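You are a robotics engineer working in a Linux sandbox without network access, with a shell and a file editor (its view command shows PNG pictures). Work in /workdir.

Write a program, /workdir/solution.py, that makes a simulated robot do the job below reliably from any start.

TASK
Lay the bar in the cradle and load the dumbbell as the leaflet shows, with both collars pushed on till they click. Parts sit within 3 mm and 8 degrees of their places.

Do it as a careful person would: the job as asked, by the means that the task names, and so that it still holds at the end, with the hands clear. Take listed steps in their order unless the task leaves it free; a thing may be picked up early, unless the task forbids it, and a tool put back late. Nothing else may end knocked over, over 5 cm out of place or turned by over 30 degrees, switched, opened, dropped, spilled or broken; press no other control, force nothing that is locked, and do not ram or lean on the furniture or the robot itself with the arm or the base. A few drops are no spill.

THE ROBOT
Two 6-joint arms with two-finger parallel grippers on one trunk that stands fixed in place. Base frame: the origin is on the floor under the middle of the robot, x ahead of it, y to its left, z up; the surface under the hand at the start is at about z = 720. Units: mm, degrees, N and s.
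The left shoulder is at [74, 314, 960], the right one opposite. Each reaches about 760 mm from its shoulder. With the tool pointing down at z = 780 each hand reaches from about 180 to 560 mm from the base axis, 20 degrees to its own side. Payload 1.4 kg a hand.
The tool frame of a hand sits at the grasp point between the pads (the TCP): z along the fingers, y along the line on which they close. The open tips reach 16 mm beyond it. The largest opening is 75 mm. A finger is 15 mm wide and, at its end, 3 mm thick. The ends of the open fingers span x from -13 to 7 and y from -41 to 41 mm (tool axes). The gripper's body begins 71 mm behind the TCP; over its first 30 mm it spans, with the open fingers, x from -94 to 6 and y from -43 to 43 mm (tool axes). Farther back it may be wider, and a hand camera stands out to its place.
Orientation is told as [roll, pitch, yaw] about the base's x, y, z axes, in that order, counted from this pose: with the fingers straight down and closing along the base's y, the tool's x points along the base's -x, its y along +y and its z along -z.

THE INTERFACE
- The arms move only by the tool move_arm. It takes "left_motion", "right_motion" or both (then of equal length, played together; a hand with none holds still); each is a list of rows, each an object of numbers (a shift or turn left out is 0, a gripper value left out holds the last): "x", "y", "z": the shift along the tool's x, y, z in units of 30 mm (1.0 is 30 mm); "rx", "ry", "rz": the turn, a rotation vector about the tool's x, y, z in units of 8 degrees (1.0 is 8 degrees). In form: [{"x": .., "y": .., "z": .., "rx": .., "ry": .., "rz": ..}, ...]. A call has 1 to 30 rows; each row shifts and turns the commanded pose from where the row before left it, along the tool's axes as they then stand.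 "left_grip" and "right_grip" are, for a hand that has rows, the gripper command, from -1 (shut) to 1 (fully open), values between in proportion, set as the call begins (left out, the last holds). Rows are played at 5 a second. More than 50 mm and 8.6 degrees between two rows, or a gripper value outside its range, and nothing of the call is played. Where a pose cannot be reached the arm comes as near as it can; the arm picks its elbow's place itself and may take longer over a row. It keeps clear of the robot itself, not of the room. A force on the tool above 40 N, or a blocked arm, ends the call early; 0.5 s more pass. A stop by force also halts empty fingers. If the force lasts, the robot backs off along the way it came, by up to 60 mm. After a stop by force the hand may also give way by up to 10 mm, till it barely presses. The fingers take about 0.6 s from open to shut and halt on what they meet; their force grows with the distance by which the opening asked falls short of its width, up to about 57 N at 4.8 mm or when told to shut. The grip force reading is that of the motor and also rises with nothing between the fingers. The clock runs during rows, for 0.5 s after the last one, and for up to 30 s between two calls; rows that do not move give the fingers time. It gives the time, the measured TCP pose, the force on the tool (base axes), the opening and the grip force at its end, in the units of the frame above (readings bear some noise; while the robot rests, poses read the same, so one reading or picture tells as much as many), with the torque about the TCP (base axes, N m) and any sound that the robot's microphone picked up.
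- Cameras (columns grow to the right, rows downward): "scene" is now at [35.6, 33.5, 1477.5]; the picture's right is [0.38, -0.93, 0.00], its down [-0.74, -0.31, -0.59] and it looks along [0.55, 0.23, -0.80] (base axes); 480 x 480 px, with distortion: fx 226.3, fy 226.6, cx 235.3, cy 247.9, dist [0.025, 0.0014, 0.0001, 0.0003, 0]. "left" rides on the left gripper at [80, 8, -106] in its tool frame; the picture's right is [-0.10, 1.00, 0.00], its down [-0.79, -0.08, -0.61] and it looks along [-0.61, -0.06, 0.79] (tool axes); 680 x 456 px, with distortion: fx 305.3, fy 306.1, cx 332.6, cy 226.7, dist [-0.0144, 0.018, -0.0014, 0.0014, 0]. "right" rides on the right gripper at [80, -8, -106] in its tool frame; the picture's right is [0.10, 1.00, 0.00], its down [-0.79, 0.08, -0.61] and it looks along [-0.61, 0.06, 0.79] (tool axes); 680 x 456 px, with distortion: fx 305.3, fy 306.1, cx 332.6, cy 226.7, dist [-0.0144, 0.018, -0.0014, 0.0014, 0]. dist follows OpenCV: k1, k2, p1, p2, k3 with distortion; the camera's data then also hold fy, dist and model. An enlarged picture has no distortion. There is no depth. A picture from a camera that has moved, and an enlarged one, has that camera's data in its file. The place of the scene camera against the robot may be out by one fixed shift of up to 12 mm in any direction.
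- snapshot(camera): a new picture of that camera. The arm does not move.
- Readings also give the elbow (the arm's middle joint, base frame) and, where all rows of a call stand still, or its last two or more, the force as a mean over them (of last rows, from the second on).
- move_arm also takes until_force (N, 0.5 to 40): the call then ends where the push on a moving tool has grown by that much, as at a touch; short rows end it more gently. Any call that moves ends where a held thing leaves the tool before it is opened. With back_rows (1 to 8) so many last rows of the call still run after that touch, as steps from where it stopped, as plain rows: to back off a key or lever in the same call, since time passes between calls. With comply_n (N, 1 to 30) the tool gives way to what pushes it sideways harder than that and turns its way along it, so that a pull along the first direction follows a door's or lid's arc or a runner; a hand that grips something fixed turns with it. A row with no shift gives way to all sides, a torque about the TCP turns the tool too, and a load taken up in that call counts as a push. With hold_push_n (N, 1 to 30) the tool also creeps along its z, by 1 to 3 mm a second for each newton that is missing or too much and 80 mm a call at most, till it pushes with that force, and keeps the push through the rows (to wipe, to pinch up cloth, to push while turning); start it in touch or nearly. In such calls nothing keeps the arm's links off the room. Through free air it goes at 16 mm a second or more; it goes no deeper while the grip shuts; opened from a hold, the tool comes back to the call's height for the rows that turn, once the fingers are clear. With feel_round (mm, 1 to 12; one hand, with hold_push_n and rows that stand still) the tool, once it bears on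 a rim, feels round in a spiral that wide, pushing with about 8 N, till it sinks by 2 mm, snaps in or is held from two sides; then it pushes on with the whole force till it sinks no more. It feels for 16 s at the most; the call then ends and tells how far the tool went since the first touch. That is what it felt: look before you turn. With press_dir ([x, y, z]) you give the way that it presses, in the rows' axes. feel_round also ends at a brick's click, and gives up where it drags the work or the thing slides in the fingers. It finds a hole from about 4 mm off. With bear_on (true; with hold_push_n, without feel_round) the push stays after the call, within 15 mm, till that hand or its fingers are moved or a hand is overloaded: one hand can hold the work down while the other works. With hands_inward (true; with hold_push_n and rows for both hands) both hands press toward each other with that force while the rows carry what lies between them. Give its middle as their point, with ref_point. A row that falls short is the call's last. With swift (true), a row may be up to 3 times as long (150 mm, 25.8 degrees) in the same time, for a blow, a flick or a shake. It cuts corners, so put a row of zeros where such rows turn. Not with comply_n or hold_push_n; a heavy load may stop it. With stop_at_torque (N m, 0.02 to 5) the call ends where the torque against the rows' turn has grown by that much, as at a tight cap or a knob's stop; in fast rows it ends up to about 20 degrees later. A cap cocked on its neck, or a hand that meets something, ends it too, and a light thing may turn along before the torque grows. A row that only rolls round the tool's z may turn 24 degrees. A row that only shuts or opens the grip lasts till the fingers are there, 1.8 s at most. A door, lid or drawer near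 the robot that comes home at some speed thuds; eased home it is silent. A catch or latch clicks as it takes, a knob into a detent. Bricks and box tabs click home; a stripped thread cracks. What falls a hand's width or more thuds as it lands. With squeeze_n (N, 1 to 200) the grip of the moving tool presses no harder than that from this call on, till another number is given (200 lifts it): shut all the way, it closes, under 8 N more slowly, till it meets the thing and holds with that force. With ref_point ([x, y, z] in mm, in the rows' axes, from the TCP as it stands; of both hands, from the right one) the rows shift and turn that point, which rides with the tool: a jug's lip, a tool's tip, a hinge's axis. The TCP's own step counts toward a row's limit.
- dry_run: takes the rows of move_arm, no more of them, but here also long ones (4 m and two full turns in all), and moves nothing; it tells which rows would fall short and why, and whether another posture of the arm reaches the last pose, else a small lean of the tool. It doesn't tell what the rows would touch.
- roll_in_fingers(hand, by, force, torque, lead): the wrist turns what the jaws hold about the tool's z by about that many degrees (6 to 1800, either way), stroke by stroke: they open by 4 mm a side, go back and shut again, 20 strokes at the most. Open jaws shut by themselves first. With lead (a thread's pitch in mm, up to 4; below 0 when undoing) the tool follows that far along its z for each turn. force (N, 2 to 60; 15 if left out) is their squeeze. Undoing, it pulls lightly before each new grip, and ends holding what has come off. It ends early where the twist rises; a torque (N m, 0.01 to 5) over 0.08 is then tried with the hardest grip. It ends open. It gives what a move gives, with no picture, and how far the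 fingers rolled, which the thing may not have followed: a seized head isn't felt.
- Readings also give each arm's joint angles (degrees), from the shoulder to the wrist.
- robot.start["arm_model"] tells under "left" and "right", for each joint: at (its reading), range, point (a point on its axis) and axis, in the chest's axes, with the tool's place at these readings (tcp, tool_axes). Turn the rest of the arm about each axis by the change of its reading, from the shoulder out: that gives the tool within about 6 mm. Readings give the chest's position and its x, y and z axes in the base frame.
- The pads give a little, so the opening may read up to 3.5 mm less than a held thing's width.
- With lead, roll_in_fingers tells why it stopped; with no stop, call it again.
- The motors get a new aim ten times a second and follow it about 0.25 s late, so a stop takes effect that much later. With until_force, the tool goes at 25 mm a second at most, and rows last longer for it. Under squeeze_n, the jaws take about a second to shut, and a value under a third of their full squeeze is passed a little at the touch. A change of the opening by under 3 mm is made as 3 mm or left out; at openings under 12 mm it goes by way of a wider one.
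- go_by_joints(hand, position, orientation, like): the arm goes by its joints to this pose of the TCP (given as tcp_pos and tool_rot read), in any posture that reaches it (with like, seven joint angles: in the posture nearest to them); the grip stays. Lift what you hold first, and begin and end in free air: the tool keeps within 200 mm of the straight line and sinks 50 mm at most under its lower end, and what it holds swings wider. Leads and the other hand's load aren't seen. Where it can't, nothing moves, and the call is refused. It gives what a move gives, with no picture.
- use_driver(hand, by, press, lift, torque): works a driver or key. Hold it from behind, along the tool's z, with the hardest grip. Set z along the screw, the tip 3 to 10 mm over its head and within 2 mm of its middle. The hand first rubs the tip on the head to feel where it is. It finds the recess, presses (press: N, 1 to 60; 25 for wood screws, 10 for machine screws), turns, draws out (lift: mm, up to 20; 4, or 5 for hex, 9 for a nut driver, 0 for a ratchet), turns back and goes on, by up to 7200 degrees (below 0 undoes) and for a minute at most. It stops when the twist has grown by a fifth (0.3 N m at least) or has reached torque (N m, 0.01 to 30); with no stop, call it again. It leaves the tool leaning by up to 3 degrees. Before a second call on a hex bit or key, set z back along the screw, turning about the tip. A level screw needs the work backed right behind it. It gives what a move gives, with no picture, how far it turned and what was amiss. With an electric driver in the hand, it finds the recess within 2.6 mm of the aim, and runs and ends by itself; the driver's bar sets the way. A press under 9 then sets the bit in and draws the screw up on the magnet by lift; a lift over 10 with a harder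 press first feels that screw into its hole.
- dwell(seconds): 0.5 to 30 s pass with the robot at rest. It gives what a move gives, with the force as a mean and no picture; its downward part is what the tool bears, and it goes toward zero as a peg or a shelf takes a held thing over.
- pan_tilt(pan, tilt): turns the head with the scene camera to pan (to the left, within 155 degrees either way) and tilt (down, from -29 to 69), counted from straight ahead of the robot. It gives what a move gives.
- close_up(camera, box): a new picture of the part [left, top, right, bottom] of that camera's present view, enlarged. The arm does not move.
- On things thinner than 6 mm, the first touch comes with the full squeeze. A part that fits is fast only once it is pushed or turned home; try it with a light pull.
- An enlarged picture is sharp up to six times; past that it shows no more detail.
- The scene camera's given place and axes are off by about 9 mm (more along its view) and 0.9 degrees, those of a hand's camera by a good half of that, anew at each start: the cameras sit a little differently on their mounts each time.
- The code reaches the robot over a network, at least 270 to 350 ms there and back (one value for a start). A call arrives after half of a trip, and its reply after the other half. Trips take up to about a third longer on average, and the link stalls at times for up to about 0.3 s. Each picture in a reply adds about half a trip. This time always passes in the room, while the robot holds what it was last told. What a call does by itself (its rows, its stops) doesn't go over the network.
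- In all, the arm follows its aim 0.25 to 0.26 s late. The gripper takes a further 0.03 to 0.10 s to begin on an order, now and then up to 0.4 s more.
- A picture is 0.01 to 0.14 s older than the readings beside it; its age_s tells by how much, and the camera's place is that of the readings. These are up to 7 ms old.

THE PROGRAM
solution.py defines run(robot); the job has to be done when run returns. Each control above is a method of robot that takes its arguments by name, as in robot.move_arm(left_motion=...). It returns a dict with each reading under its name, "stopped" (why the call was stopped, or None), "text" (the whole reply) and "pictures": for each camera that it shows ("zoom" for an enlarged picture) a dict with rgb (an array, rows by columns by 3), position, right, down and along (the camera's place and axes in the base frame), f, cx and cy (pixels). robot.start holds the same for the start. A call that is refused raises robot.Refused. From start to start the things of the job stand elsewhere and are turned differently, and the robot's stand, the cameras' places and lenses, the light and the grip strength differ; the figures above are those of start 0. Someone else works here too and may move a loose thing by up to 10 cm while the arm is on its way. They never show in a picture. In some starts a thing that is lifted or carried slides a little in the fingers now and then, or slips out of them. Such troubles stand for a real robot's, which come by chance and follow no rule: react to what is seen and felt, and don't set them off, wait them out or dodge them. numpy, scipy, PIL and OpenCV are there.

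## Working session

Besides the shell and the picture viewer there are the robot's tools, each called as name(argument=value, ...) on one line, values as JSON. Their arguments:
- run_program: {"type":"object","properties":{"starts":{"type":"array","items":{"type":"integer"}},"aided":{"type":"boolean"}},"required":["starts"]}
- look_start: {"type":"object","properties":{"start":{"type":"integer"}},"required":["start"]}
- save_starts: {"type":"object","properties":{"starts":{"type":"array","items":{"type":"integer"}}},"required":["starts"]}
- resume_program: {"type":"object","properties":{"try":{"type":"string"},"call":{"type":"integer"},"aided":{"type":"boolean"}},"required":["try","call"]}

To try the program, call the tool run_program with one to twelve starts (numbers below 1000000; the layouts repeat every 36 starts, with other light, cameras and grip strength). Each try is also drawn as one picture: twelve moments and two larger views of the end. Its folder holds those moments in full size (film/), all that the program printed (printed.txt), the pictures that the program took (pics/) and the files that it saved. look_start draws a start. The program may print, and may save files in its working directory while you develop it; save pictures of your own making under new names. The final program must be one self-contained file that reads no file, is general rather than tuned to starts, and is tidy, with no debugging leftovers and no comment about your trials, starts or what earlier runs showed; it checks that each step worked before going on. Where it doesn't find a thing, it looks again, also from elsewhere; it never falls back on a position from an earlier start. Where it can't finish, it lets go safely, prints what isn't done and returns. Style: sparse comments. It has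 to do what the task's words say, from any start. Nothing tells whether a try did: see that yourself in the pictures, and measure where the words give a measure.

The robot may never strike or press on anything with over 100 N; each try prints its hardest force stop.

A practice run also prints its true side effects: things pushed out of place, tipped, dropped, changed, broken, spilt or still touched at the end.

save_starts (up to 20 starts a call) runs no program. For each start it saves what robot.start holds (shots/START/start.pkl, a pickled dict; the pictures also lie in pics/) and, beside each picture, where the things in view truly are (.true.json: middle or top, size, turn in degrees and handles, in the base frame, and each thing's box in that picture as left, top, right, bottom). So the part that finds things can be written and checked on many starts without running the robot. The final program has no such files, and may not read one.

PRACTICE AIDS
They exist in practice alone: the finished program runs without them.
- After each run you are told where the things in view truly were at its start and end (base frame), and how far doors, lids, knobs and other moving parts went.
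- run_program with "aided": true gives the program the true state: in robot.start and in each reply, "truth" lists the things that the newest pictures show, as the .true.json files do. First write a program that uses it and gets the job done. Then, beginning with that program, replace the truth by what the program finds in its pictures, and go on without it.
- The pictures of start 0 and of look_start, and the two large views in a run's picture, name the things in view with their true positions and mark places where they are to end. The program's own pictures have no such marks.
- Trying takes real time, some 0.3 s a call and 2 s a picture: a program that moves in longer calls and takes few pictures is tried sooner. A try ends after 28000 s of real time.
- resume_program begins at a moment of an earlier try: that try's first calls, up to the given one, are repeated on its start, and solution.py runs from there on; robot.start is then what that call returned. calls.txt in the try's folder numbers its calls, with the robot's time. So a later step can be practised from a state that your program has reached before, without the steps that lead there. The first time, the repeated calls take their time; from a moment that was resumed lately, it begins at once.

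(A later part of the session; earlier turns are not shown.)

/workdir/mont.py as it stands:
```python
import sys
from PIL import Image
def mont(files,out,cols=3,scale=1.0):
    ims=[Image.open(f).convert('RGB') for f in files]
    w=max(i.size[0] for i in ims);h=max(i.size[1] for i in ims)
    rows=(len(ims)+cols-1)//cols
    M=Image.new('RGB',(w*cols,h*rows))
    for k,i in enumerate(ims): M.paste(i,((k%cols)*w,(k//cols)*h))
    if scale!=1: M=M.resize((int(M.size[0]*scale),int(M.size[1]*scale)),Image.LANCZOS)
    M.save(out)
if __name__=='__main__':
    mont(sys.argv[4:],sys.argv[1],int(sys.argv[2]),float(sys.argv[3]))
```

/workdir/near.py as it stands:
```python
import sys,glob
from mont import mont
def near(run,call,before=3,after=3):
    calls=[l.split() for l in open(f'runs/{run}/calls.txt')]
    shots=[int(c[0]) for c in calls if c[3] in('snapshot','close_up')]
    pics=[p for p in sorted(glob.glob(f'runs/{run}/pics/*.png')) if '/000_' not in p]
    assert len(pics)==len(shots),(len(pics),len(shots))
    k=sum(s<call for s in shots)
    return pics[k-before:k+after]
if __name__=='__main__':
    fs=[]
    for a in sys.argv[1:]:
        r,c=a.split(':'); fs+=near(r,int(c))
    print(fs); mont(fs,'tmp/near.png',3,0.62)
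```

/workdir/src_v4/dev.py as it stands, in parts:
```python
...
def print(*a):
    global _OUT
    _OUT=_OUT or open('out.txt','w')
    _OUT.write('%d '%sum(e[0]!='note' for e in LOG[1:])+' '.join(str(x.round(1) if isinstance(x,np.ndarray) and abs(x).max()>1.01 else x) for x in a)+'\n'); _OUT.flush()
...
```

run_program(starts=[336,337,338,339,340,341,342,343,344,345,346,347])

```text
start 336: the program ran to its end; ended at 643 s after 250 calls; force stops 0; side effects: none; picture: runs/052_start336/film.png
truly, at the start (base frame, mm): dumbbell bar middle [452.0, 124.0, 746.0], turned -7.0 degrees; blue weight plate middle [429.0, 381.0, 778.0], turned -36.0 degrees; yellow weight plate middle [506.0, -25.0, 767.0], turned 149.0 degrees; blue weight plate middle [394.0, 333.0, 778.0], turned -36.0 degrees; yellow weight plate middle [475.0, -77.0, 767.0], turned 149.0 degrees; red collar middle [466.0, 429.0, 752.0], turned -36.0 degrees; red collar middle [439.0, -125.0, 752.0], turned -31.0 degrees; plate rest middle [472.0, -75.0, 732.0], turned -121.0 degrees; orange wound rope middle [501.0, -300.0, 736.0], turned -92.0 degrees; plate rest middle [433.0, 379.0, 735.0], turned -126.0 degrees; bar rest middle [387.0, 138.0, 737.0], turned -89.0 degrees; white rope tray middle [424.0, -445.0, 745.0], turned -90.0 degrees
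truly, at the end (base frame, mm): dumbbell bar middle [569.0, 140.0, 788.0], turned -90.0 degrees; blue weight plate middle [569.0, 213.0, 787.0], turned 0.0 degrees; yellow weight plate middle [569.0, 226.0, 787.0], turned -180.0 degrees; blue weight plate middle [569.0, 67.0, 787.0], turned 0.0 degrees; yellow weight plate middle [569.0, 54.0, 787.0], turned 0.0 degrees; red collar middle [569.0, 243.0, 788.0], turned 0.0 degrees; red collar middle [569.0, 37.0, 788.0], turned 0.0 degrees; blue wound rope middle [385.0, -656.0, 736.0], turned -2.0 degrees; white rope tray middle [424.0, -445.0, 745.0], turned -90.0 degrees; plate rest middle [433.0, 379.0, 735.0], turned -126.0 degrees; green wound rope middle [382.0, -847.0, 736.0], turned 177.0 degrees

start 337: the program ran to its end; ended at 577 s after 236 calls; force stops 0; side effects: none; picture: runs/052_start337/film.png
truly, at the start (base frame, mm): dumbbell bar middle [471.0, 226.0, 741.0], turned -87.0 degrees; blue weight plate middle [524.0, 428.0, 778.0], turned 7.0 degrees; yellow weight plate middle [522.0, 41.0, 767.0], turned 165.0 degrees; blue weight plate middle [531.0, 368.0, 778.0], turned 7.0 degrees; yellow weight plate middle [506.0, -17.0, 767.0], turned 165.0 degrees; red collar middle [519.0, 488.0, 752.0], turned 7.0 degrees; red collar middle [485.0, -73.0, 752.0], turned -15.0 degrees; plate rest middle [503.0, -16.0, 732.0], turned -105.0 degrees; orange wound rope middle [501.0, -250.0, 736.0], turned -92.0 degrees; bar rest middle [400.0, 190.0, 737.0], turned -90.0 degrees; plate rest middle [528.0, 428.0, 735.0], turned -83.0 degrees; white rope tray middle [424.0, -395.0, 745.0], turned -90.0 degrees
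truly, at the end (base frame, mm): dumbbell bar middle [569.0, 189.0, 788.0], turned -90.0 degrees; blue weight plate middle [569.0, 262.0, 787.0], turned 0.0 degrees; yellow weight plate middle [569.0, 275.0, 787.0], turned -180.0 degrees; blue weight plate middle [569.0, 116.0, 787.0], turned 0.0 degrees; yellow weight plate middle [569.0, 104.0, 787.0], turned 0.0 degrees; red collar middle [569.0, 292.0, 788.0], turned 0.0 degrees; red collar middle [569.0, 87.0, 788.0], turned 0.0 degrees; blue wound rope middle [385.0, -606.0, 736.0], turned -2.0 degrees; white rope tray middle [424.0, -395.0, 745.0], turned -90.0 degrees; green wound rope middle [382.0, -797.0, 736.0], turned 177.0 degrees

start 338: the program ran to its end; ended at 648 s after 256 calls; force stops 0; side effects: none; picture: runs/052_start338/film.png
truly, at the start (base frame, mm): dumbbell bar middle [382.0, 12.0, 741.0], turned 71.0 degrees; blue weight plate middle [409.0, 227.0, 778.0], turned 16.0 degrees; yellow weight plate middle [412.0, -154.0, 767.0], turned 177.0 degrees; blue weight plate middle [425.0, 169.0, 778.0], turned 16.0 degrees; yellow weight plate middle [409.0, -214.0, 767.0], turned 177.0 degrees; red collar middle [394.0, 285.0, 752.0], turned 16.0 degrees; red collar middle [401.0, -274.0, 752.0], turned -3.0 degrees; plate rest middle [406.0, -214.0, 732.0], turned -93.0 degrees; orange wound rope middle [401.0, -400.0, 736.0], turned -92.0 degrees; plate rest middle [413.0, 228.0, 735.0], turned -74.0 degrees; white rope tray middle [324.0, -545.0, 745.0], turned -90.0 degrees; bar rest middle [300.0, 40.0, 737.0], turned -90.0 degrees; white rope tray middle [520.0, -545.0, 745.0], turned -90.0 degrees
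truly, at the end (base frame, mm): dumbbell bar middle [469.0, 40.0, 788.0], turned 90.0 degrees; blue weight plate middle [469.0, 113.0, 787.0], turned 0.0 degrees; yellow weight plate middle [469.0, 126.0, 787.0], turned -180.0 degrees; blue weight plate middle [470.0, -33.0, 787.0], turned 0.0 degrees; yellow weight plate middle [470.0, -45.0, 787.0], turned 0.0 degrees; red collar middle [469.0, 143.0, 788.0], turned 0.0 degrees; red collar middle [470.0, -62.0, 788.0], turned 0.0 degrees; white rope tray middle [324.0, -545.0, 745.0], turned -90.0 degrees; blue wound rope middle [285.0, -756.0, 736.0], turned -2.0 degrees; orange wound rope middle [401.0, -400.0, 736.0], turned -92.0 degrees; white rope tray middle [520.0, -545.0, 745.0], turned -90.0 degrees

start 339: the program ran to its end; ended at 578 s after 230 calls; force stops 0; side effects: none; picture: runs/052_start339/film.png
truly, at the start (base frame, mm): dumbbell bar middle [522.0, 325.0, 741.0], turned -172.0 degrees; blue weight plate middle [472.0, 477.0, 778.0], turned 0.0 degrees; yellow weight plate middle [459.0, -11.0, 767.0], turned 146.0 degrees; blue weight plate middle [472.0, 417.0, 778.0], turned 0.0 degrees; yellow weight plate middle [425.0, -60.0, 767.0], turned 146.0 degrees; red collar middle [475.0, 537.0, 752.0], turned 0.0 degrees; red collar middle [387.0, -107.0, 752.0], turned -34.0 degrees; bar rest middle [399.0, 190.0, 737.0], turned -90.0 degrees; plate rest middle [422.0, -58.0, 732.0], turned -124.0 degrees; orange wound rope middle [502.0, -250.0, 736.0], turned -92.0 degrees; plate rest middle [477.0, 477.0, 735.0], turned -90.0 degrees; white rope tray middle [425.0, -395.0, 745.0], turned -90.0 degrees
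truly, at the end (base frame, mm): dumbbell bar middle [569.0, 190.0, 788.0], turned 90.0 degrees; blue weight plate middle [569.0, 263.0, 787.0], turned 0.0 degrees; yellow weight plate middle [569.0, 275.0, 787.0], turned 0.0 degrees; blue weight plate middle [569.0, 117.0, 787.0], turned 0.0 degrees; yellow weight plate middle [569.0, 104.0, 787.0], turned 0.0 degrees; red collar middle [569.0, 292.0, 788.0], turned 0.0 degrees; red collar middle [569.0, 87.0, 788.0], turned 0.0 degrees; blue wound rope middle [385.0, -606.0, 736.0], turned -2.0 degrees; white rope tray middle [425.0, -395.0, 745.0], turned -90.0 degrees; plate rest middle [477.0, 477.0, 735.0], turned -90.0 degrees; green wound rope middle [383.0, -797.0, 736.0], turned 177.0 degrees

start 340: the program ran to its end; ended at 570 s after 225 calls; force stops 0; side effects: none; picture: runs/052_start340/film.png
truly, at the start (base frame, mm): dumbbell bar middle [363.0, 114.0, 741.0], turned -97.0 degrees; blue weight plate middle [387.0, 376.0, 778.0], turned 1.0 degrees; yellow weight plate middle [424.0, -76.0, 767.0], turned 169.0 degrees; blue weight plate middle [387.0, 316.0, 778.0], turned 1.0 degrees; yellow weight plate middle [413.0, -135.0, 767.0], turned 169.0 degrees; red collar middle [388.0, 436.0, 752.0], turned 1.0 degrees; red collar middle [396.0, -192.0, 752.0], turned -11.0 degrees; bar rest middle [300.0, 90.0, 737.0], turned -90.0 degrees; plate rest middle [410.0, -134.0, 732.0], turned -101.0 degrees; orange wound rope middle [401.0, -350.0, 736.0], turned -92.0 degrees; white rope tray middle [324.0, -495.0, 745.0], turned -90.0 degrees; plate rest middle [391.0, 376.0, 735.0], turned -90.0 degrees; leaflet middle [659.0, 106.0, 853.0], turned -105.0 degrees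; white rope tray middle [520.0, -495.0, 745.0], turned -90.0 degrees
truly, at the end (base frame, mm): dumbbell bar middle [469.0, 90.0, 788.0], turned -90.0 degrees; blue weight plate middle [469.0, 163.0, 787.0], turned 0.0 degrees; yellow weight plate middle [469.0, 175.0, 787.0], turned -180.0 degrees; blue weight plate middle [469.0, 17.0, 787.0], turned 0.0 degrees; yellow weight plate middle [469.0, 4.0, 787.0], turned 0.0 degrees; red collar middle [469.0, 192.0, 788.0], turned 0.0 degrees; red collar middle [469.0, -13.0, 788.0], turned 0.0 degrees; white rope tray middle [324.0, -495.0, 745.0], turned -90.0 degrees; blue wound rope middle [285.0, -706.0, 736.0], turned -2.0 degrees; plate rest middle [391.0, 376.0, 735.0], turned -90.0 degrees; orange wound rope middle [401.0, -350.0, 736.0], turned -92.0 degrees; white rope tray middle [520.0, -495.0, 745.0], turned -90.0 degrees

start 341: the program ran to its end; ended at 598 s after 228 calls; force stops 0; side effects: none; picture: runs/052_start341/film.png
truly, at the start (base frame, mm): dumbbell bar middle [316.0, 206.0, 741.0], turned -36.0 degrees; blue weight plate middle [334.0, 406.0, 778.0], turned -11.0 degrees; yellow weight plate middle [446.0, -94.0, 767.0], turned 144.0 degrees; blue weight plate middle [323.0, 347.0, 778.0], turned -11.0 degrees; yellow weight plate middle [411.0, -143.0, 767.0], turned 144.0 degrees; red collar middle [348.0, 464.0, 752.0], turned -11.0 degrees; red collar middle [371.0, -189.0, 752.0], turned -36.0 degrees; plate rest middle [339.0, 405.0, 735.0], turned -101.0 degrees; plate rest middle [408.0, -141.0, 732.0], turned -126.0 degrees; orange wound rope middle [401.0, -300.0, 736.0], turned -92.0 degrees; white rope tray middle [324.0, -445.0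, 745.0], turned -90.0 degrees; bar rest middle [283.0, 140.0, 737.0], turned -91.0 degrees; white rope tray middle [520.0, -445.0, 745.0], turned -90.0 degrees
truly, at the end (base frame, mm): dumbbell bar middle [469.0, 141.0, 788.0], turned -90.0 degrees; blue weight plate middle [469.0, 214.0, 787.0], turned 0.0 degrees; yellow weight plate middle [469.0, 226.0, 787.0], turned -180.0 degrees; blue weight plate middle [469.0, 68.0, 787.0], turned 0.0 degrees; yellow weight plate middle [469.0, 55.0, 787.0], turned -180.0 degrees; red collar middle [469.0, 243.0, 788.0], turned 0.0 degrees; red collar middle [469.0, 38.0, 788.0], turned 0.0 degrees; blue wound rope middle [285.0, -656.0, 736.0], turned -2.0 degrees; white rope tray middle [324.0, -445.0, 745.0], turned -90.0 degrees; plate rest middle [338.0, 404.0, 735.0], turned -101.0 degrees; green wound rope middle [282.0, -847.0, 736.0], turned 177.0 degrees; orange wound rope middle [401.0, -300.0, 736.0], turned -92.0 degrees

start 342: the program ran to its end; ended at 601 s after 236 calls; force stops 0; side effects: none; picture: runs/052_start342/film.png
truly, at the start (base frame, mm): dumbbell bar middle [405.0, -33.0, 741.0], turned -32.0 degrees; blue weight plate middle [449.0, 276.0, 778.0], turned 21.0 degrees; yellow weight plate middle [330.0, -156.0, 767.0], turned 172.0 degrees; blue weight plate middle [470.0, 220.0, 778.0], turned 21.0 degrees; yellow weight plate middle [322.0, -215.0, 767.0], turned 172.0 degrees; red collar middle [429.0, 333.0, 752.0], turned 21.0 degrees; red collar middle [308.0, -274.0, 752.0], turned -8.0 degrees; orange wound rope middle [401.0, -400.0, 736.0], turned -92.0 degrees; plate rest middle [319.0, -214.0, 732.0], turned -98.0 degrees; plate rest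 middle [453.0, 277.0, 735.0], turned -69.0 degrees; white rope tray middle [324.0, -545.0, 745.0], turned -90.0 degrees; white rope tray middle [520.0, -545.0, 745.0], turned -90.0 degrees; bar rest middle [300.0, 40.0, 737.0], turned -90.0 degrees
truly, at the end (base frame, mm): dumbbell bar middle [469.0, 40.0, 788.0], turned -90.0 degrees; blue weight plate middle [469.0, 113.0, 787.0], turned 0.0 degrees; yellow weight plate middle [469.0, 126.0, 787.0], turned -180.0 degrees; blue weight plate middle [470.0, -33.0, 787.0], turned 0.0 degrees; yellow weight plate middle [470.0, -45.0, 787.0], turned 0.0 degrees; red collar middle [469.0, 143.0, 788.0], turned 0.0 degrees; red collar middle [470.0, -62.0, 788.0], turned 0.0 degrees; white rope tray middle [324.0, -545.0, 745.0], turned -90.0 degrees; blue wound rope middle [285.0, -756.0, 736.0], turned -2.0 degrees; orange wound rope middle [401.0, -400.0, 736.0], turned -92.0 degrees; white rope tray middle [520.0, -545.0, 745.0], turned -90.0 degrees

start 343: the program ran to its end; ended at 612 s after 239 calls; force stops 0; side effects: none; picture: runs/052_start343/film.png
truly, at the start (base frame, mm): dumbbell bar middle [338.0, 64.0, 741.0], turned 45.0 degrees; blue weight plate middle [332.0, 338.0, 778.0], turned -25.0 degrees; yellow weight plate middle [355.0, -79.0, 767.0], turned -160.0 degrees; blue weight plate middle [306.0, 284.0, 778.0], turned -25.0 degrees; yellow weight plate middle [375.0, -136.0, 767.0], turned -160.0 degrees; red collar middle [359.0, 392.0, 752.0], turned -25.0 degrees; red collar middle [390.0, -194.0, 752.0], turned 20.0 degrees; orange wound rope middle [401.0, -300.0, 736.0], turned -92.0 degrees; plate rest middle [372.0, -137.0, 732.0], turned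 -70.0 degrees; plate rest middle [335.0, 337.0, 735.0], turned -115.0 degrees; white rope tray middle [324.0, -445.0, 745.0], turned -90.0 degrees; bar rest middle [300.0, 140.0, 737.0], turned -90.0 degrees; white rope tray middle [520.0, -445.0, 745.0], turned -90.0 degrees
truly, at the end (base frame, mm): dumbbell bar middle [469.0, 140.0, 788.0], turned 90.0 degrees; blue weight plate middle [469.0, 213.0, 787.0], turned 0.0 degrees; yellow weight plate middle [469.0, 225.0, 787.0], turned 0.0 degrees; blue weight plate middle [469.0, 67.0, 787.0], turned 0.0 degrees; yellow weight plate middle [470.0, 54.0, 787.0], turned 0.0 degrees; red collar middle [469.0, 243.0, 788.0], turned 0.0 degrees; red collar middle [470.0, 37.0, 788.0], turned 0.0 degrees; blue wound rope middle [285.0, -656.0, 736.0], turned -2.0 degrees; white rope tray middle [324.0, -445.0, 745.0], turned -90.0 degrees; plate rest middle [334.0, 337.0, 735.0], turned -115.0 degrees; green wound rope middle [282.0, -847.0, 736.0], turned 177.0 degrees; orange wound rope middle [401.0, -300.0, 736.0], turned -92.0 degrees

start 344: the program ran to its end; ended at 625 s after 243 calls; force stops 0; side effects: none; picture: runs/052_start344/film.png
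truly, at the start (base frame, mm): dumbbell bar middle [415.0, 231.0, 741.0], turned -97.0 degrees; blue weight plate middle [302.0, 457.0, 778.0], turned 10.0 degrees; yellow weight plate middle [349.0, 2.0, 767.0], turned -144.0 degrees; blue weight plate middle [312.0, 398.0, 778.0], turned 10.0 degrees; yellow weight plate middle [384.0, -47.0, 767.0], turned -144.0 degrees; red collar middle [294.0, 517.0, 752.0], turned 10.0 degrees; red collar middle [415.0, -99.0, 752.0], turned 36.0 degrees; white rope tray middle [324.0, -395.0, 745.0], turned -90.0 degrees; bar rest middle [300.0, 190.0, 737.0], turned -90.0 degrees; blue wound rope middle [285.0, -606.0, 736.0], turned -2.0 degrees; orange wound rope middle [401.0, -250.0, 736.0], turned -92.0 degrees; white rope tray middle [520.0, -395.0, 745.0], turned -90.0 degrees; plate rest middle [382.0, -49.0, 732.0], turned -54.0 degrees; plate rest middle [306.0, 458.0, 735.0], turned -80.0 degrees; green wound rope middle [282.0, -797.0, 736.0], turned 177.0 degrees
truly, at the end (base frame, mm): dumbbell bar middle [469.0, 190.0, 788.0], turned -90.0 degrees; blue weight plate middle [469.0, 263.0, 787.0], turned 0.0 degrees; yellow weight plate middle [469.0, 275.0, 787.0], turned 0.0 degrees; blue weight plate middle [469.0, 117.0, 787.0], turned 0.0 degrees; yellow weight plate middle [469.0, 104.0, 787.0], turned 0.0 degrees; red collar middle [469.0, 292.0, 788.0], turned 0.0 degrees; red collar middle [469.0, 87.0, 788.0], turned 0.0 degrees; blue wound rope middle [285.0, -606.0, 736.0], turned -2.0 degrees; plate rest middle [306.0, 459.0, 735.0], turned -80.0 degrees; white rope tray middle [324.0, -395.0, 745.0], turned -90.0 degrees; green wound rope middle [282.0, -797.0, 736.0], turned 177.0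 degrees

start 345: the program ran to its end; ended at 634 s after 241 calls; force stops 0; side effects: none; picture: runs/052_start345/film.png
truly, at the start (base frame, mm): dumbbell bar middle [445.0, -33.0, 741.0], turned -175.0 degrees; blue weight plate middle [504.0, 304.0, 778.0], turned -10.0 degrees; yellow weight plate middle [534.0, -114.0, 767.0], turned -169.0 degrees; blue weight plate middle [494.0, 244.0, 778.0], turned -10.0 degrees; yellow weight plate middle [546.0, -173.0, 767.0], turned -169.0 degrees; red collar middle [516.0, 362.0, 752.0], turned -10.0 degrees; red collar middle [552.0, -233.0, 752.0], turned 11.0 degrees; plate rest middle [508.0, 303.0, 735.0], turned -100.0 degrees; plate rest middle [542.0, -174.0, 732.0], turned -79.0 degrees; orange wound rope middle [501.0, -350.0, 736.0], turned -92.0 degrees; bar rest middle [400.0, 90.0, 737.0], turned -90.0 degrees
truly, at the end (base frame, mm): dumbbell bar middle [569.0, 90.0, 788.0], turned 90.0 degrees; blue weight plate middle [569.0, 163.0, 787.0], turned 0.0 degrees; yellow weight plate middle [569.0, 176.0, 787.0], turned -180.0 degrees; blue weight plate middle [569.0, 17.0, 787.0], turned 0.0 degrees; yellow weight plate middle [569.0, 4.0, 787.0], turned 0.0 degrees; red collar middle [569.0, 193.0, 788.0], turned 0.0 degrees; red collar middle [570.0, -13.0, 788.0], turned 0.0 degrees; white rope tray middle [424.0, -495.0, 745.0], turned -90.0 degrees; blue wound rope middle [385.0, -706.0, 736.0], turned -2.0 degrees

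start 346: the program ran to its end; ended at 577 s after 227 calls; force stops 0; side effects: none; picture: runs/052_start346/film.png
truly, at the start (base frame, mm): dumbbell bar middle [444.0, 228.0, 741.0], turned 62.0 degrees; blue weight plate middle [381.0, 434.0, 778.0], turned -4.0 degrees; yellow weight plate middle [345.0, 7.0, 767.0], turned -152.0 degrees; blue weight plate middle [377.0, 374.0, 778.0], turned -4.0 degrees; yellow weight plate middle [374.0, -46.0, 767.0], turned -152.0 degrees; red collar middle [387.0, 494.0, 752.0], turned -4.0 degrees; red collar middle [397.0, -101.0, 752.0], turned 28.0 degrees; plate rest middle [371.0, -47.0, 732.0], turned -62.0 degrees; plate rest middle [385.0, 434.0, 735.0], turned -94.0 degrees; orange wound rope middle [451.0, -250.0, 736.0], turned -92.0 degrees; bar rest middle [350.0, 190.0, 737.0], turned -90.0 degrees; white rope tray middle [374.0, -395.0, 745.0], turned -90.0 degrees
truly, at the end (base frame, mm): dumbbell bar middle [519.0, 189.0, 788.0], turned 90.0 degrees; blue weight plate middle [519.0, 262.0, 787.0], turned 0.0 degrees; yellow weight plate middle [519.0, 275.0, 787.0], turned 0.0 degrees; blue weight plate middle [519.0, 116.0, 787.0], turned 0.0 degrees; yellow weight plate middle [519.0, 104.0, 787.0], turned 0.0 degrees; red collar middle [520.0, 292.0, 788.0], turned 0.0 degrees; red collar middle [519.0, 86.0, 788.0], turned 0.0 degrees; blue wound rope middle [335.0, -606.0, 736.0], turned -2.0 degrees; plate rest middle [385.0, 434.0, 735.0], turned -94.0 degrees; white rope tray middle [374.0, -395.0, 745.0], turned -90.0 degrees; green wound rope middle [332.0, -797.0, 736.0], turned 177.0 degrees

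start 347: the program ran to its end; ended at 626 s after 242 calls; force stops 0; side effects: none; picture: runs/052_start347/film.png
truly, at the start (base frame, mm): dumbbell bar middle [365.0, 126.0, 745.0], turned 37.0 degrees; blue weight plate middle [491.0, 339.0, 778.0], turned -36.0 degrees; yellow weight plate middle [485.0, -134.0, 767.0], turned -173.0 degrees; blue weight plate middle [456.0, 291.0, 778.0], turned -36.0 degrees; yellow weight plate middle [492.0, -194.0, 767.0], turned -173.0 degrees; red collar middle [528.0, 387.0, 752.0], turned -36.0 degrees; red collar middle [494.0, -254.0, 752.0], turned 7.0 degrees; white rope tray middle [374.0, -495.0, 745.0], turned -90.0 degrees; plate rest middle [494.0, 337.0, 735.0], turned -126.0 degrees; blue wound rope middle [335.0, -706.0, 736.0], turned -2.0 degrees; orange wound rope middle [451.0, -350.0, 736.0], turned -92.0 degrees; bar rest middle [338.0, 107.0, 737.0], turned -86.0 degrees; white rope tray middle [570.0, -495.0, 745.0], turned -90.0 degrees
truly, at the end (base frame, mm): dumbbell bar middle [519.0, 90.0, 788.0], turned -90.0 degrees; blue weight plate middle [519.0, 163.0, 787.0], turned 0.0 degrees; yellow weight plate middle [519.0, 175.0, 787.0], turned -180.0 degrees; blue weight plate middle [519.0, 16.0, 787.0], turned 0.0 degrees; yellow weight plate middle [519.0, 4.0, 787.0], turned 0.0 degrees; red collar middle [519.0, 192.0, 788.0], turned 0.0 degrees; red collar middle [519.0, -13.0, 788.0], turned 0.0 degrees; white rope tray middle [374.0, -495.0, 745.0], turned -90.0 degrees; blue wound rope middle [335.0, -706.0, 736.0], turned -2.0 degrees; orange wound rope middle [451.0, -350.0, 736.0], turned -92.0 degrees
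```

```bash
cd /workdir; for d in runs/052_start*; do echo "$d: $(grep go_by $d/calls.txt | cut -d' ' -f1 | tr '\n' ' ') pans $(grep -c pan_tilt $d/calls.txt) [$(cat $d/printed.txt)]"; done
python3 - <<'E'
from near import *
fs=[]
for r,c in (('050_start318',76),('050_start318',97),('050_start323',163),('051_start325',122),('051_start325',152),('051_start328',177),('051_start331',10)):
    f=near(r,c,1,3); print(f); fs+=f
mont(fs,'tmp/near.png',4,0.5)
E
```

```text
runs/052_start336: 1 3  pans 2 []
runs/052_start337: 1 3  pans 2 []
runs/052_start338: 1 3  pans 2 []
runs/052_start339: 1 3  pans 2 []
runs/052_start340: 1 3  pans 2 []
runs/052_start341: 1 3  pans 2 []
runs/052_start342: 1 3  pans 2 []
runs/052_start343: 1 3  pans 2 []
runs/052_start344: 1 3  pans 2 []
runs/052_start345: 1 3  pans 2 []
runs/052_start346: 1 3  pans 2 []
runs/052_start347: 1 3  pans 2 []
['runs/050_start318/pics/087_left.png', 'runs/050_start318/pics/098_left.png', 'runs/050_start318/pics/101_left.png', 'runs/050_start318/pics/103_left.png']
['runs/050_start318/pics/114_left.png', 'runs/050_start318/pics/123_left.png', 'runs/050_start318/pics/127_right.png', 'runs/050_start318/pics/129_right.png']
['runs/050_start323/pics/188_right.png', 'runs/050_start323/pics/201_right.png', 'runs/050_start323/pics/203_right.png', 'runs/050_start323/pics/205_right.png']
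['runs/051_start325/pics/144_left.png', 'runs/051_start325/pics/152_left.png', 'runs/051_start325/pics/155_left.png', 'runs/051_start325/pics/157_left.png']
['runs/051_start325/pics/174_right.png', 'runs/051_start325/pics/187_right.png', 'runs/051_start325/pics/189_right.png', 'runs/051_start325/pics/191_right.png']
['runs/051_start328/pics/203_right.png', 'runs/051_start328/pics/215_right.png', 'runs/051_start328/pics/217_right.png', 'runs/051_start328/pics/220_right.png']
['runs/051_start331/pics/011_left.png', 'runs/051_start331/pics/015_left.png', 'runs/051_start331/pics/018_left.png', 'runs/051_start331/pics/020_left.png']
```

View /workdir/tmp/near.png

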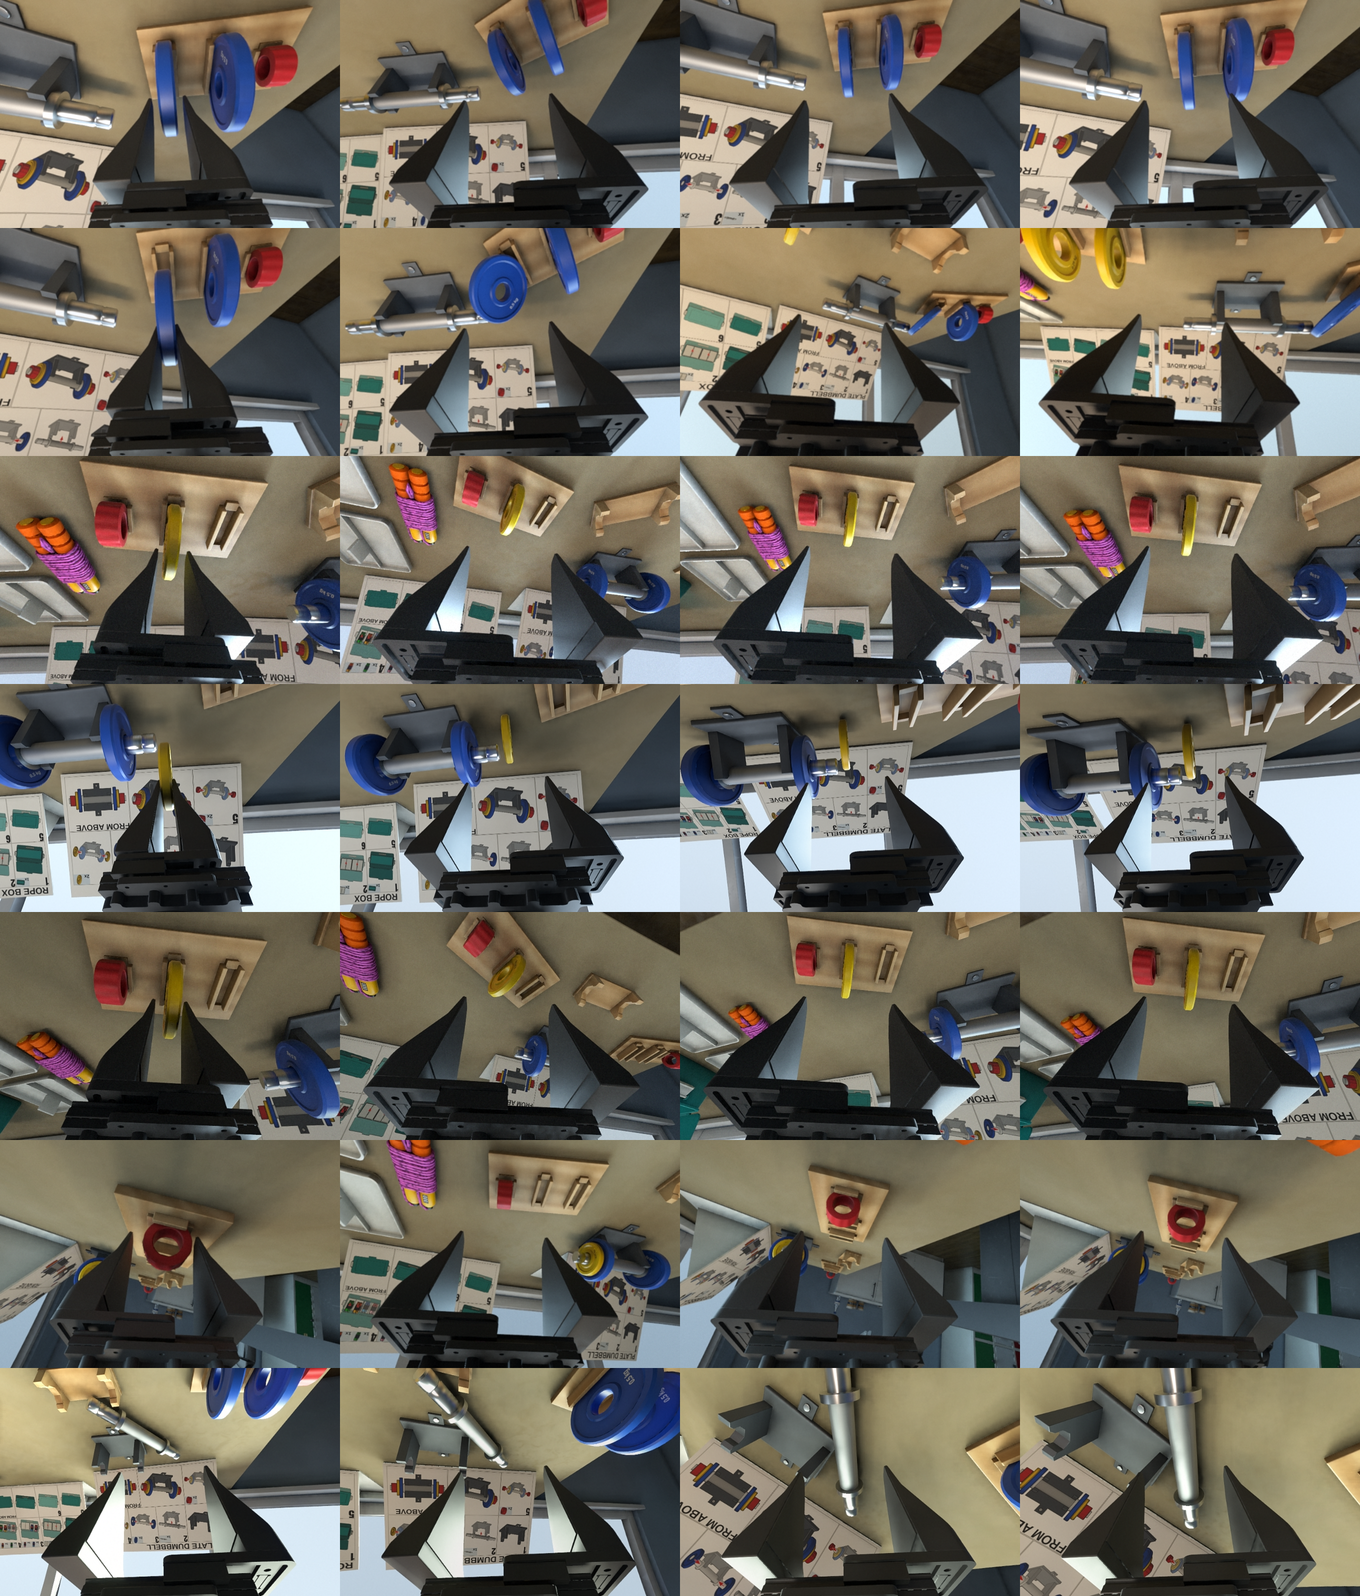

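```bash
cd /workdir && grep pan_tilt runs/051_start325/calls.txt | tr '\n' ';'; python3 - <<'E'
from near import *
import glob
p=sorted(glob.glob('runs/051_start325/pics/*.png')); print([x[-13:-4] for x in p[-32:]])
fs=[x for x in p[-26:] if 'scene' not in x][-20:]
mont(fs,'tmp/near.png',5,0.4)
p=[x for x in sorted(glob.glob('runs/051_start327/pics/*.png')) if 'left' in x or 'right' in x][2:]
print(len(p)); mont(p[::2],'tmp/near2.png',7,0.29)
E
```

```text
5 12.7 s pan_tilt;190 507.1 s pan_tilt;197 528.8 s pan_tilt;210 574.9 s pan_tilt;213 580.1 s pan_tilt;323 877.1 s pan_tilt;['/266_left', '/269_left', '/273_left', '/276_left', '/281_left', '/283_left', '/289_left', '/292_left', '/294_left', '/298_left', '/302_left', '/304_left', '/309_left', '/311_left', '/313_left', '/318_left', '/320_left', '/328_left', '/330_left', '/332_left', '/335_left', '/338_left', '/340_left', '/345_left', '/347_left', '/349_left', '/354_left', '/356_left', '/363_left', '/365_left', '368_scene', '/369_zoom']
79
```

View /workdir/tmp/near.png

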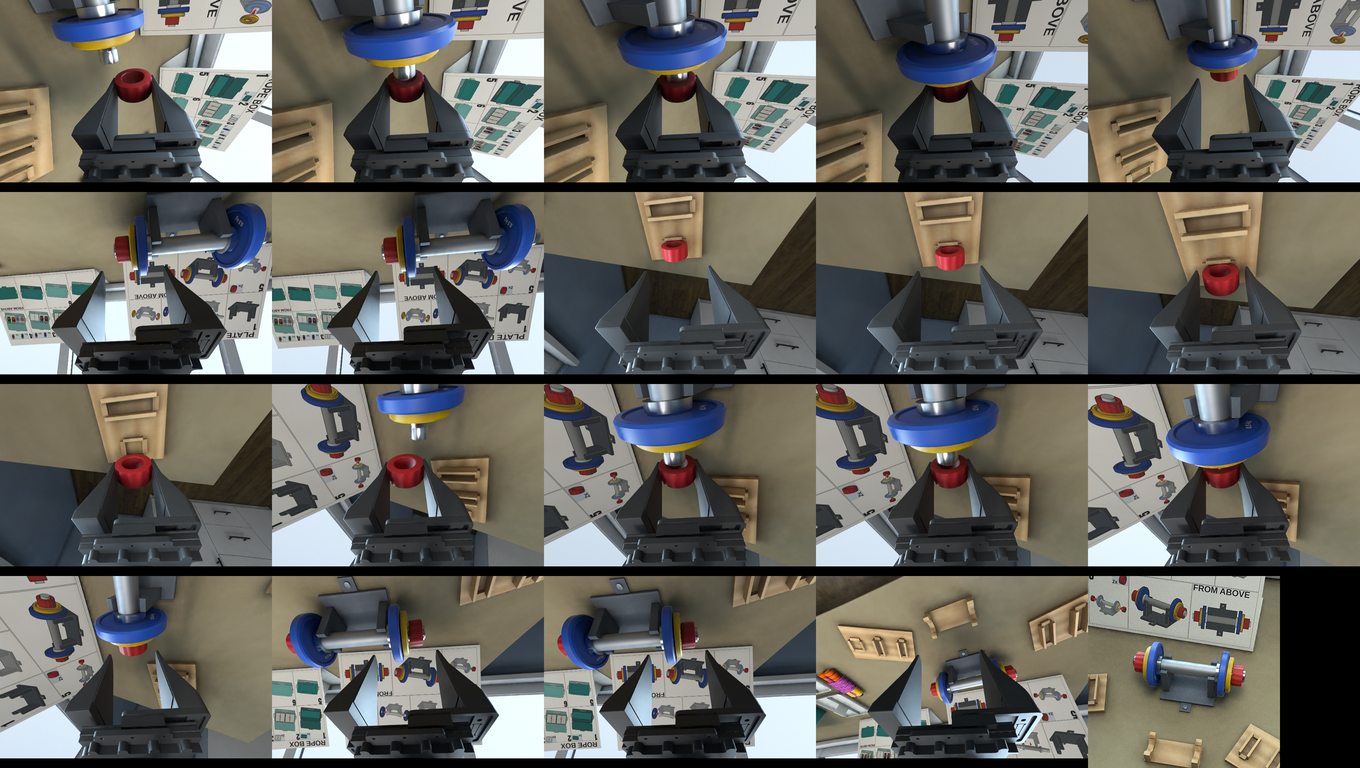

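View /workdir/tmp/near2.png

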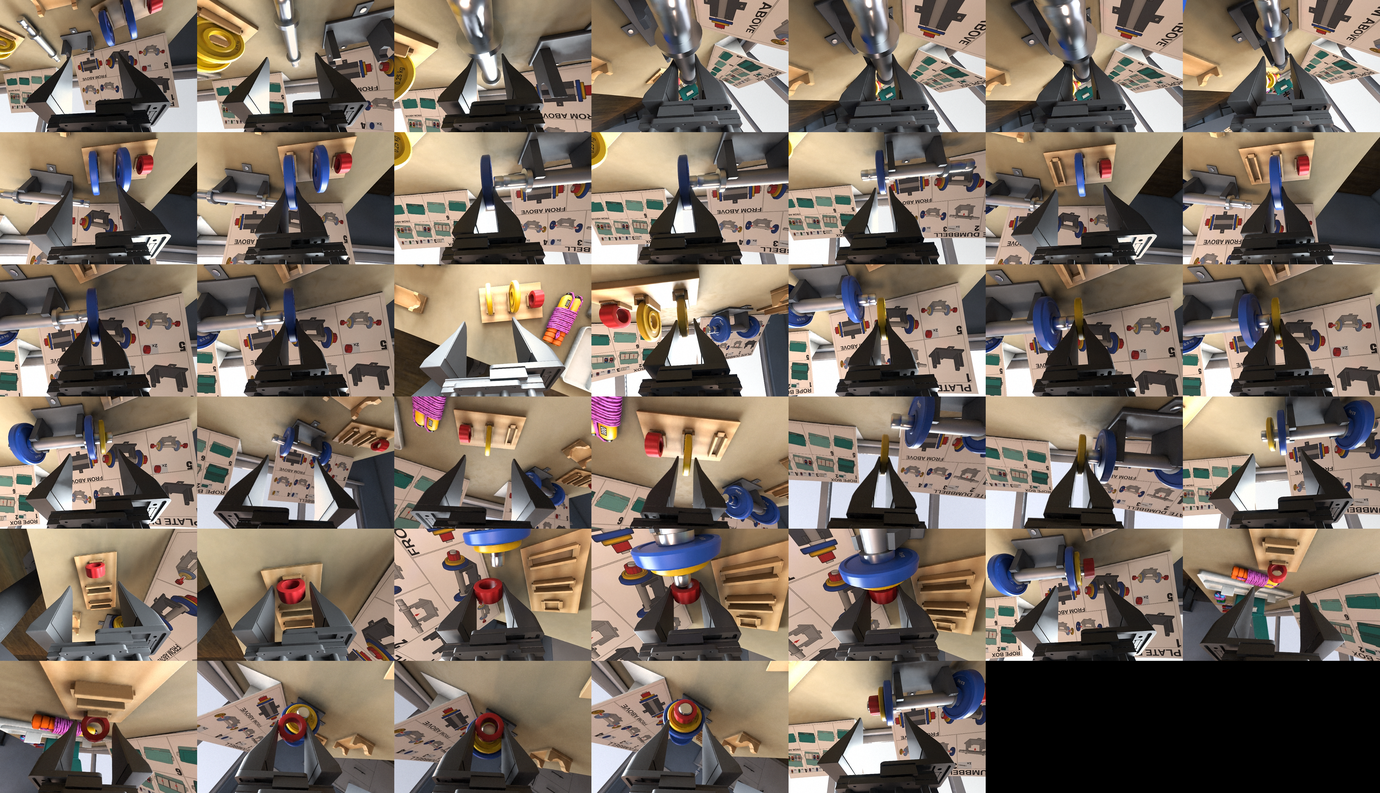

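```bash
cd /workdir && python3 - <<'E'
from near import *
a=near('051_start325',122,0,9); b=near('051_start325',190,1,26)
fs=[x for x in a+b if 'scene' not in x]; print([x[-13:-4] for x in fs])
mont(fs,'tmp/near.png',5,0.4)
E
```

```text
['/152_left', '/155_left', '/157_left', '165_right', '167_right', '169_right', '171_right', '174_right', '187_right', '223_right', '/228_zoom', '230_right', '/235_zoom', '/238_left', '/241_left', '/249_zoom', '/252_zoom', '/254_left', '/256_left', '/259_left', '/264_left', '/266_left', '/269_left', '/273_left', '/276_left', '/281_left', '/283_left', '/289_left', '/292_left', '/294_left', '/298_left', '/302_left']
```

View /workdir/tmp/near.png

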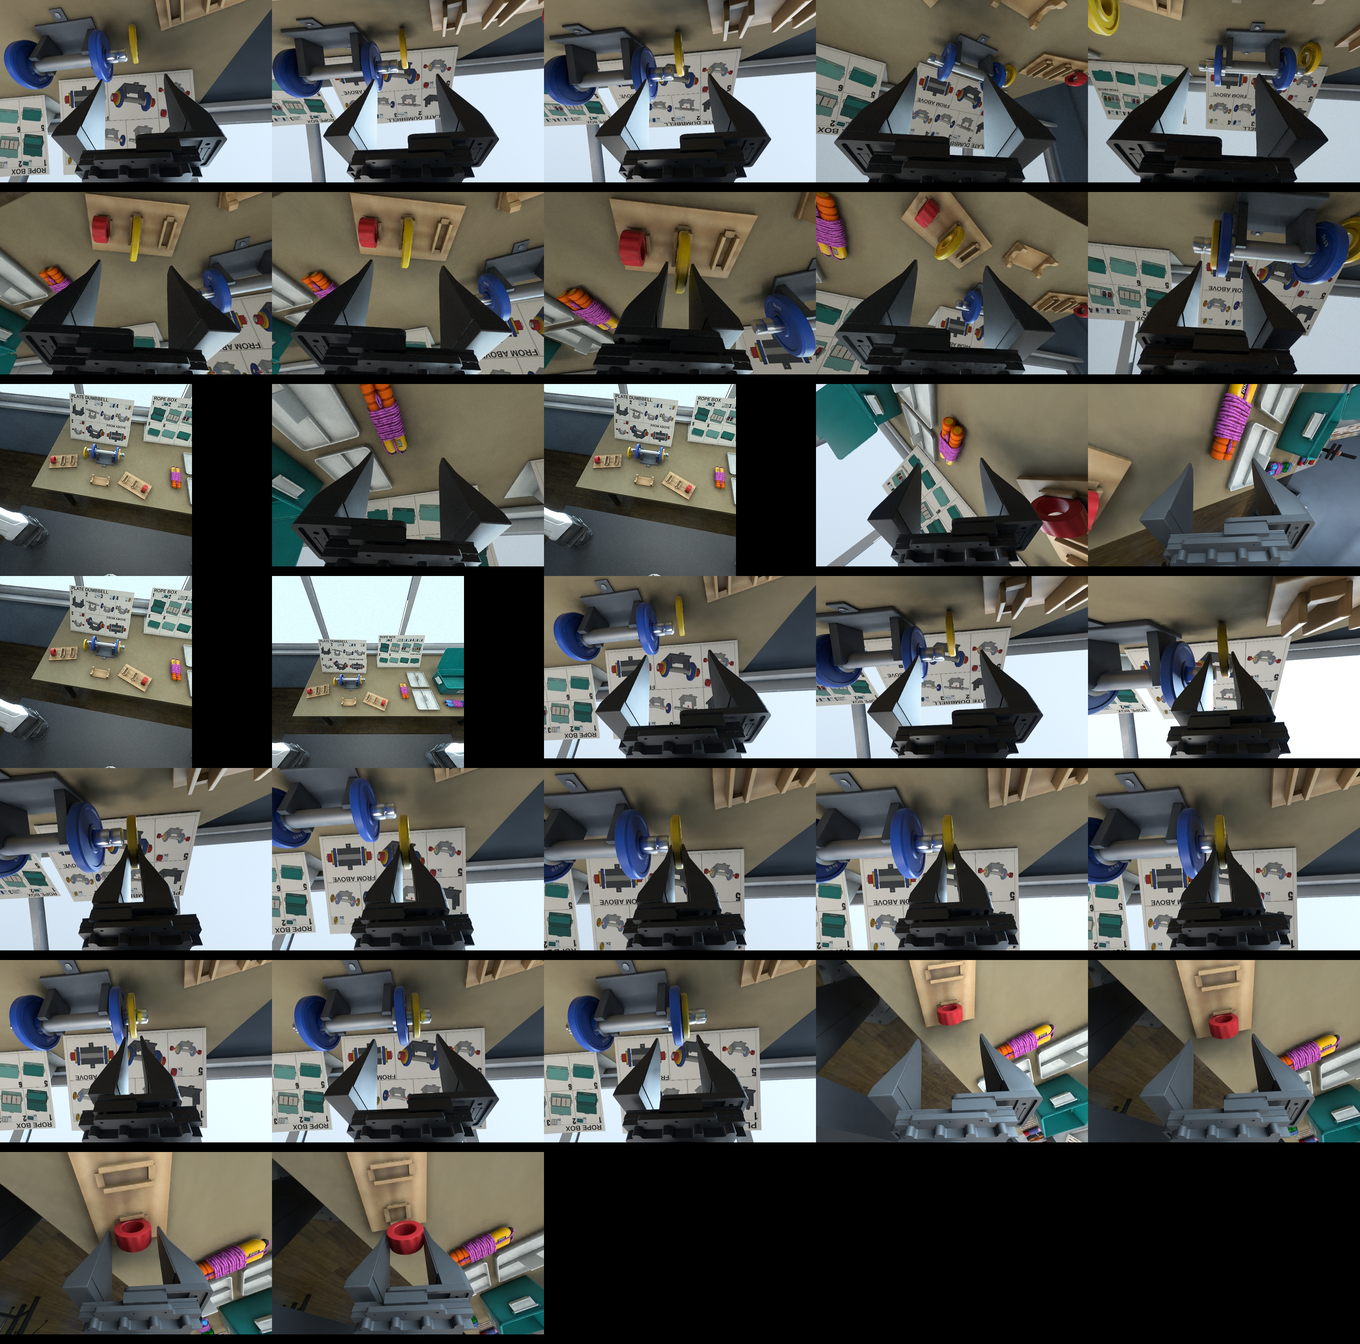

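```bash
cd /workdir && md5sum solution.py runs/050_start312/solution.py runs/051_start324/solution.py runs/052_start347/solution.py; grep -n "debug\|truth\|open(\|pickle\|imwrite" solution.py; grep -n "print(" solution.py; tail -9 solution.py
```

```text
dd912fb10239ce991caa25d9eb9fca6d  solution.py
dd912fb10239ce991caa25d9eb9fca6d  runs/050_start312/solution.py
dd912fb10239ce991caa25d9eb9fca6d  runs/051_start324/solution.py
dd912fb10239ce991caa25d9eb9fca6d  runs/052_start347/solution.py
1824:                print(f"Not done: a {thing.name} is not seen in its place.")
1826:            print("Not done: fewer than two collars were heard to click.")
1834:        print(f"The job cannot be finished: {trouble}.")


def run(robot):
    job = Job(robot)
    try:
        job.work()
    except Exception as trouble:
        print(f"The job cannot be finished: {trouble}.")
    job.finish()
```

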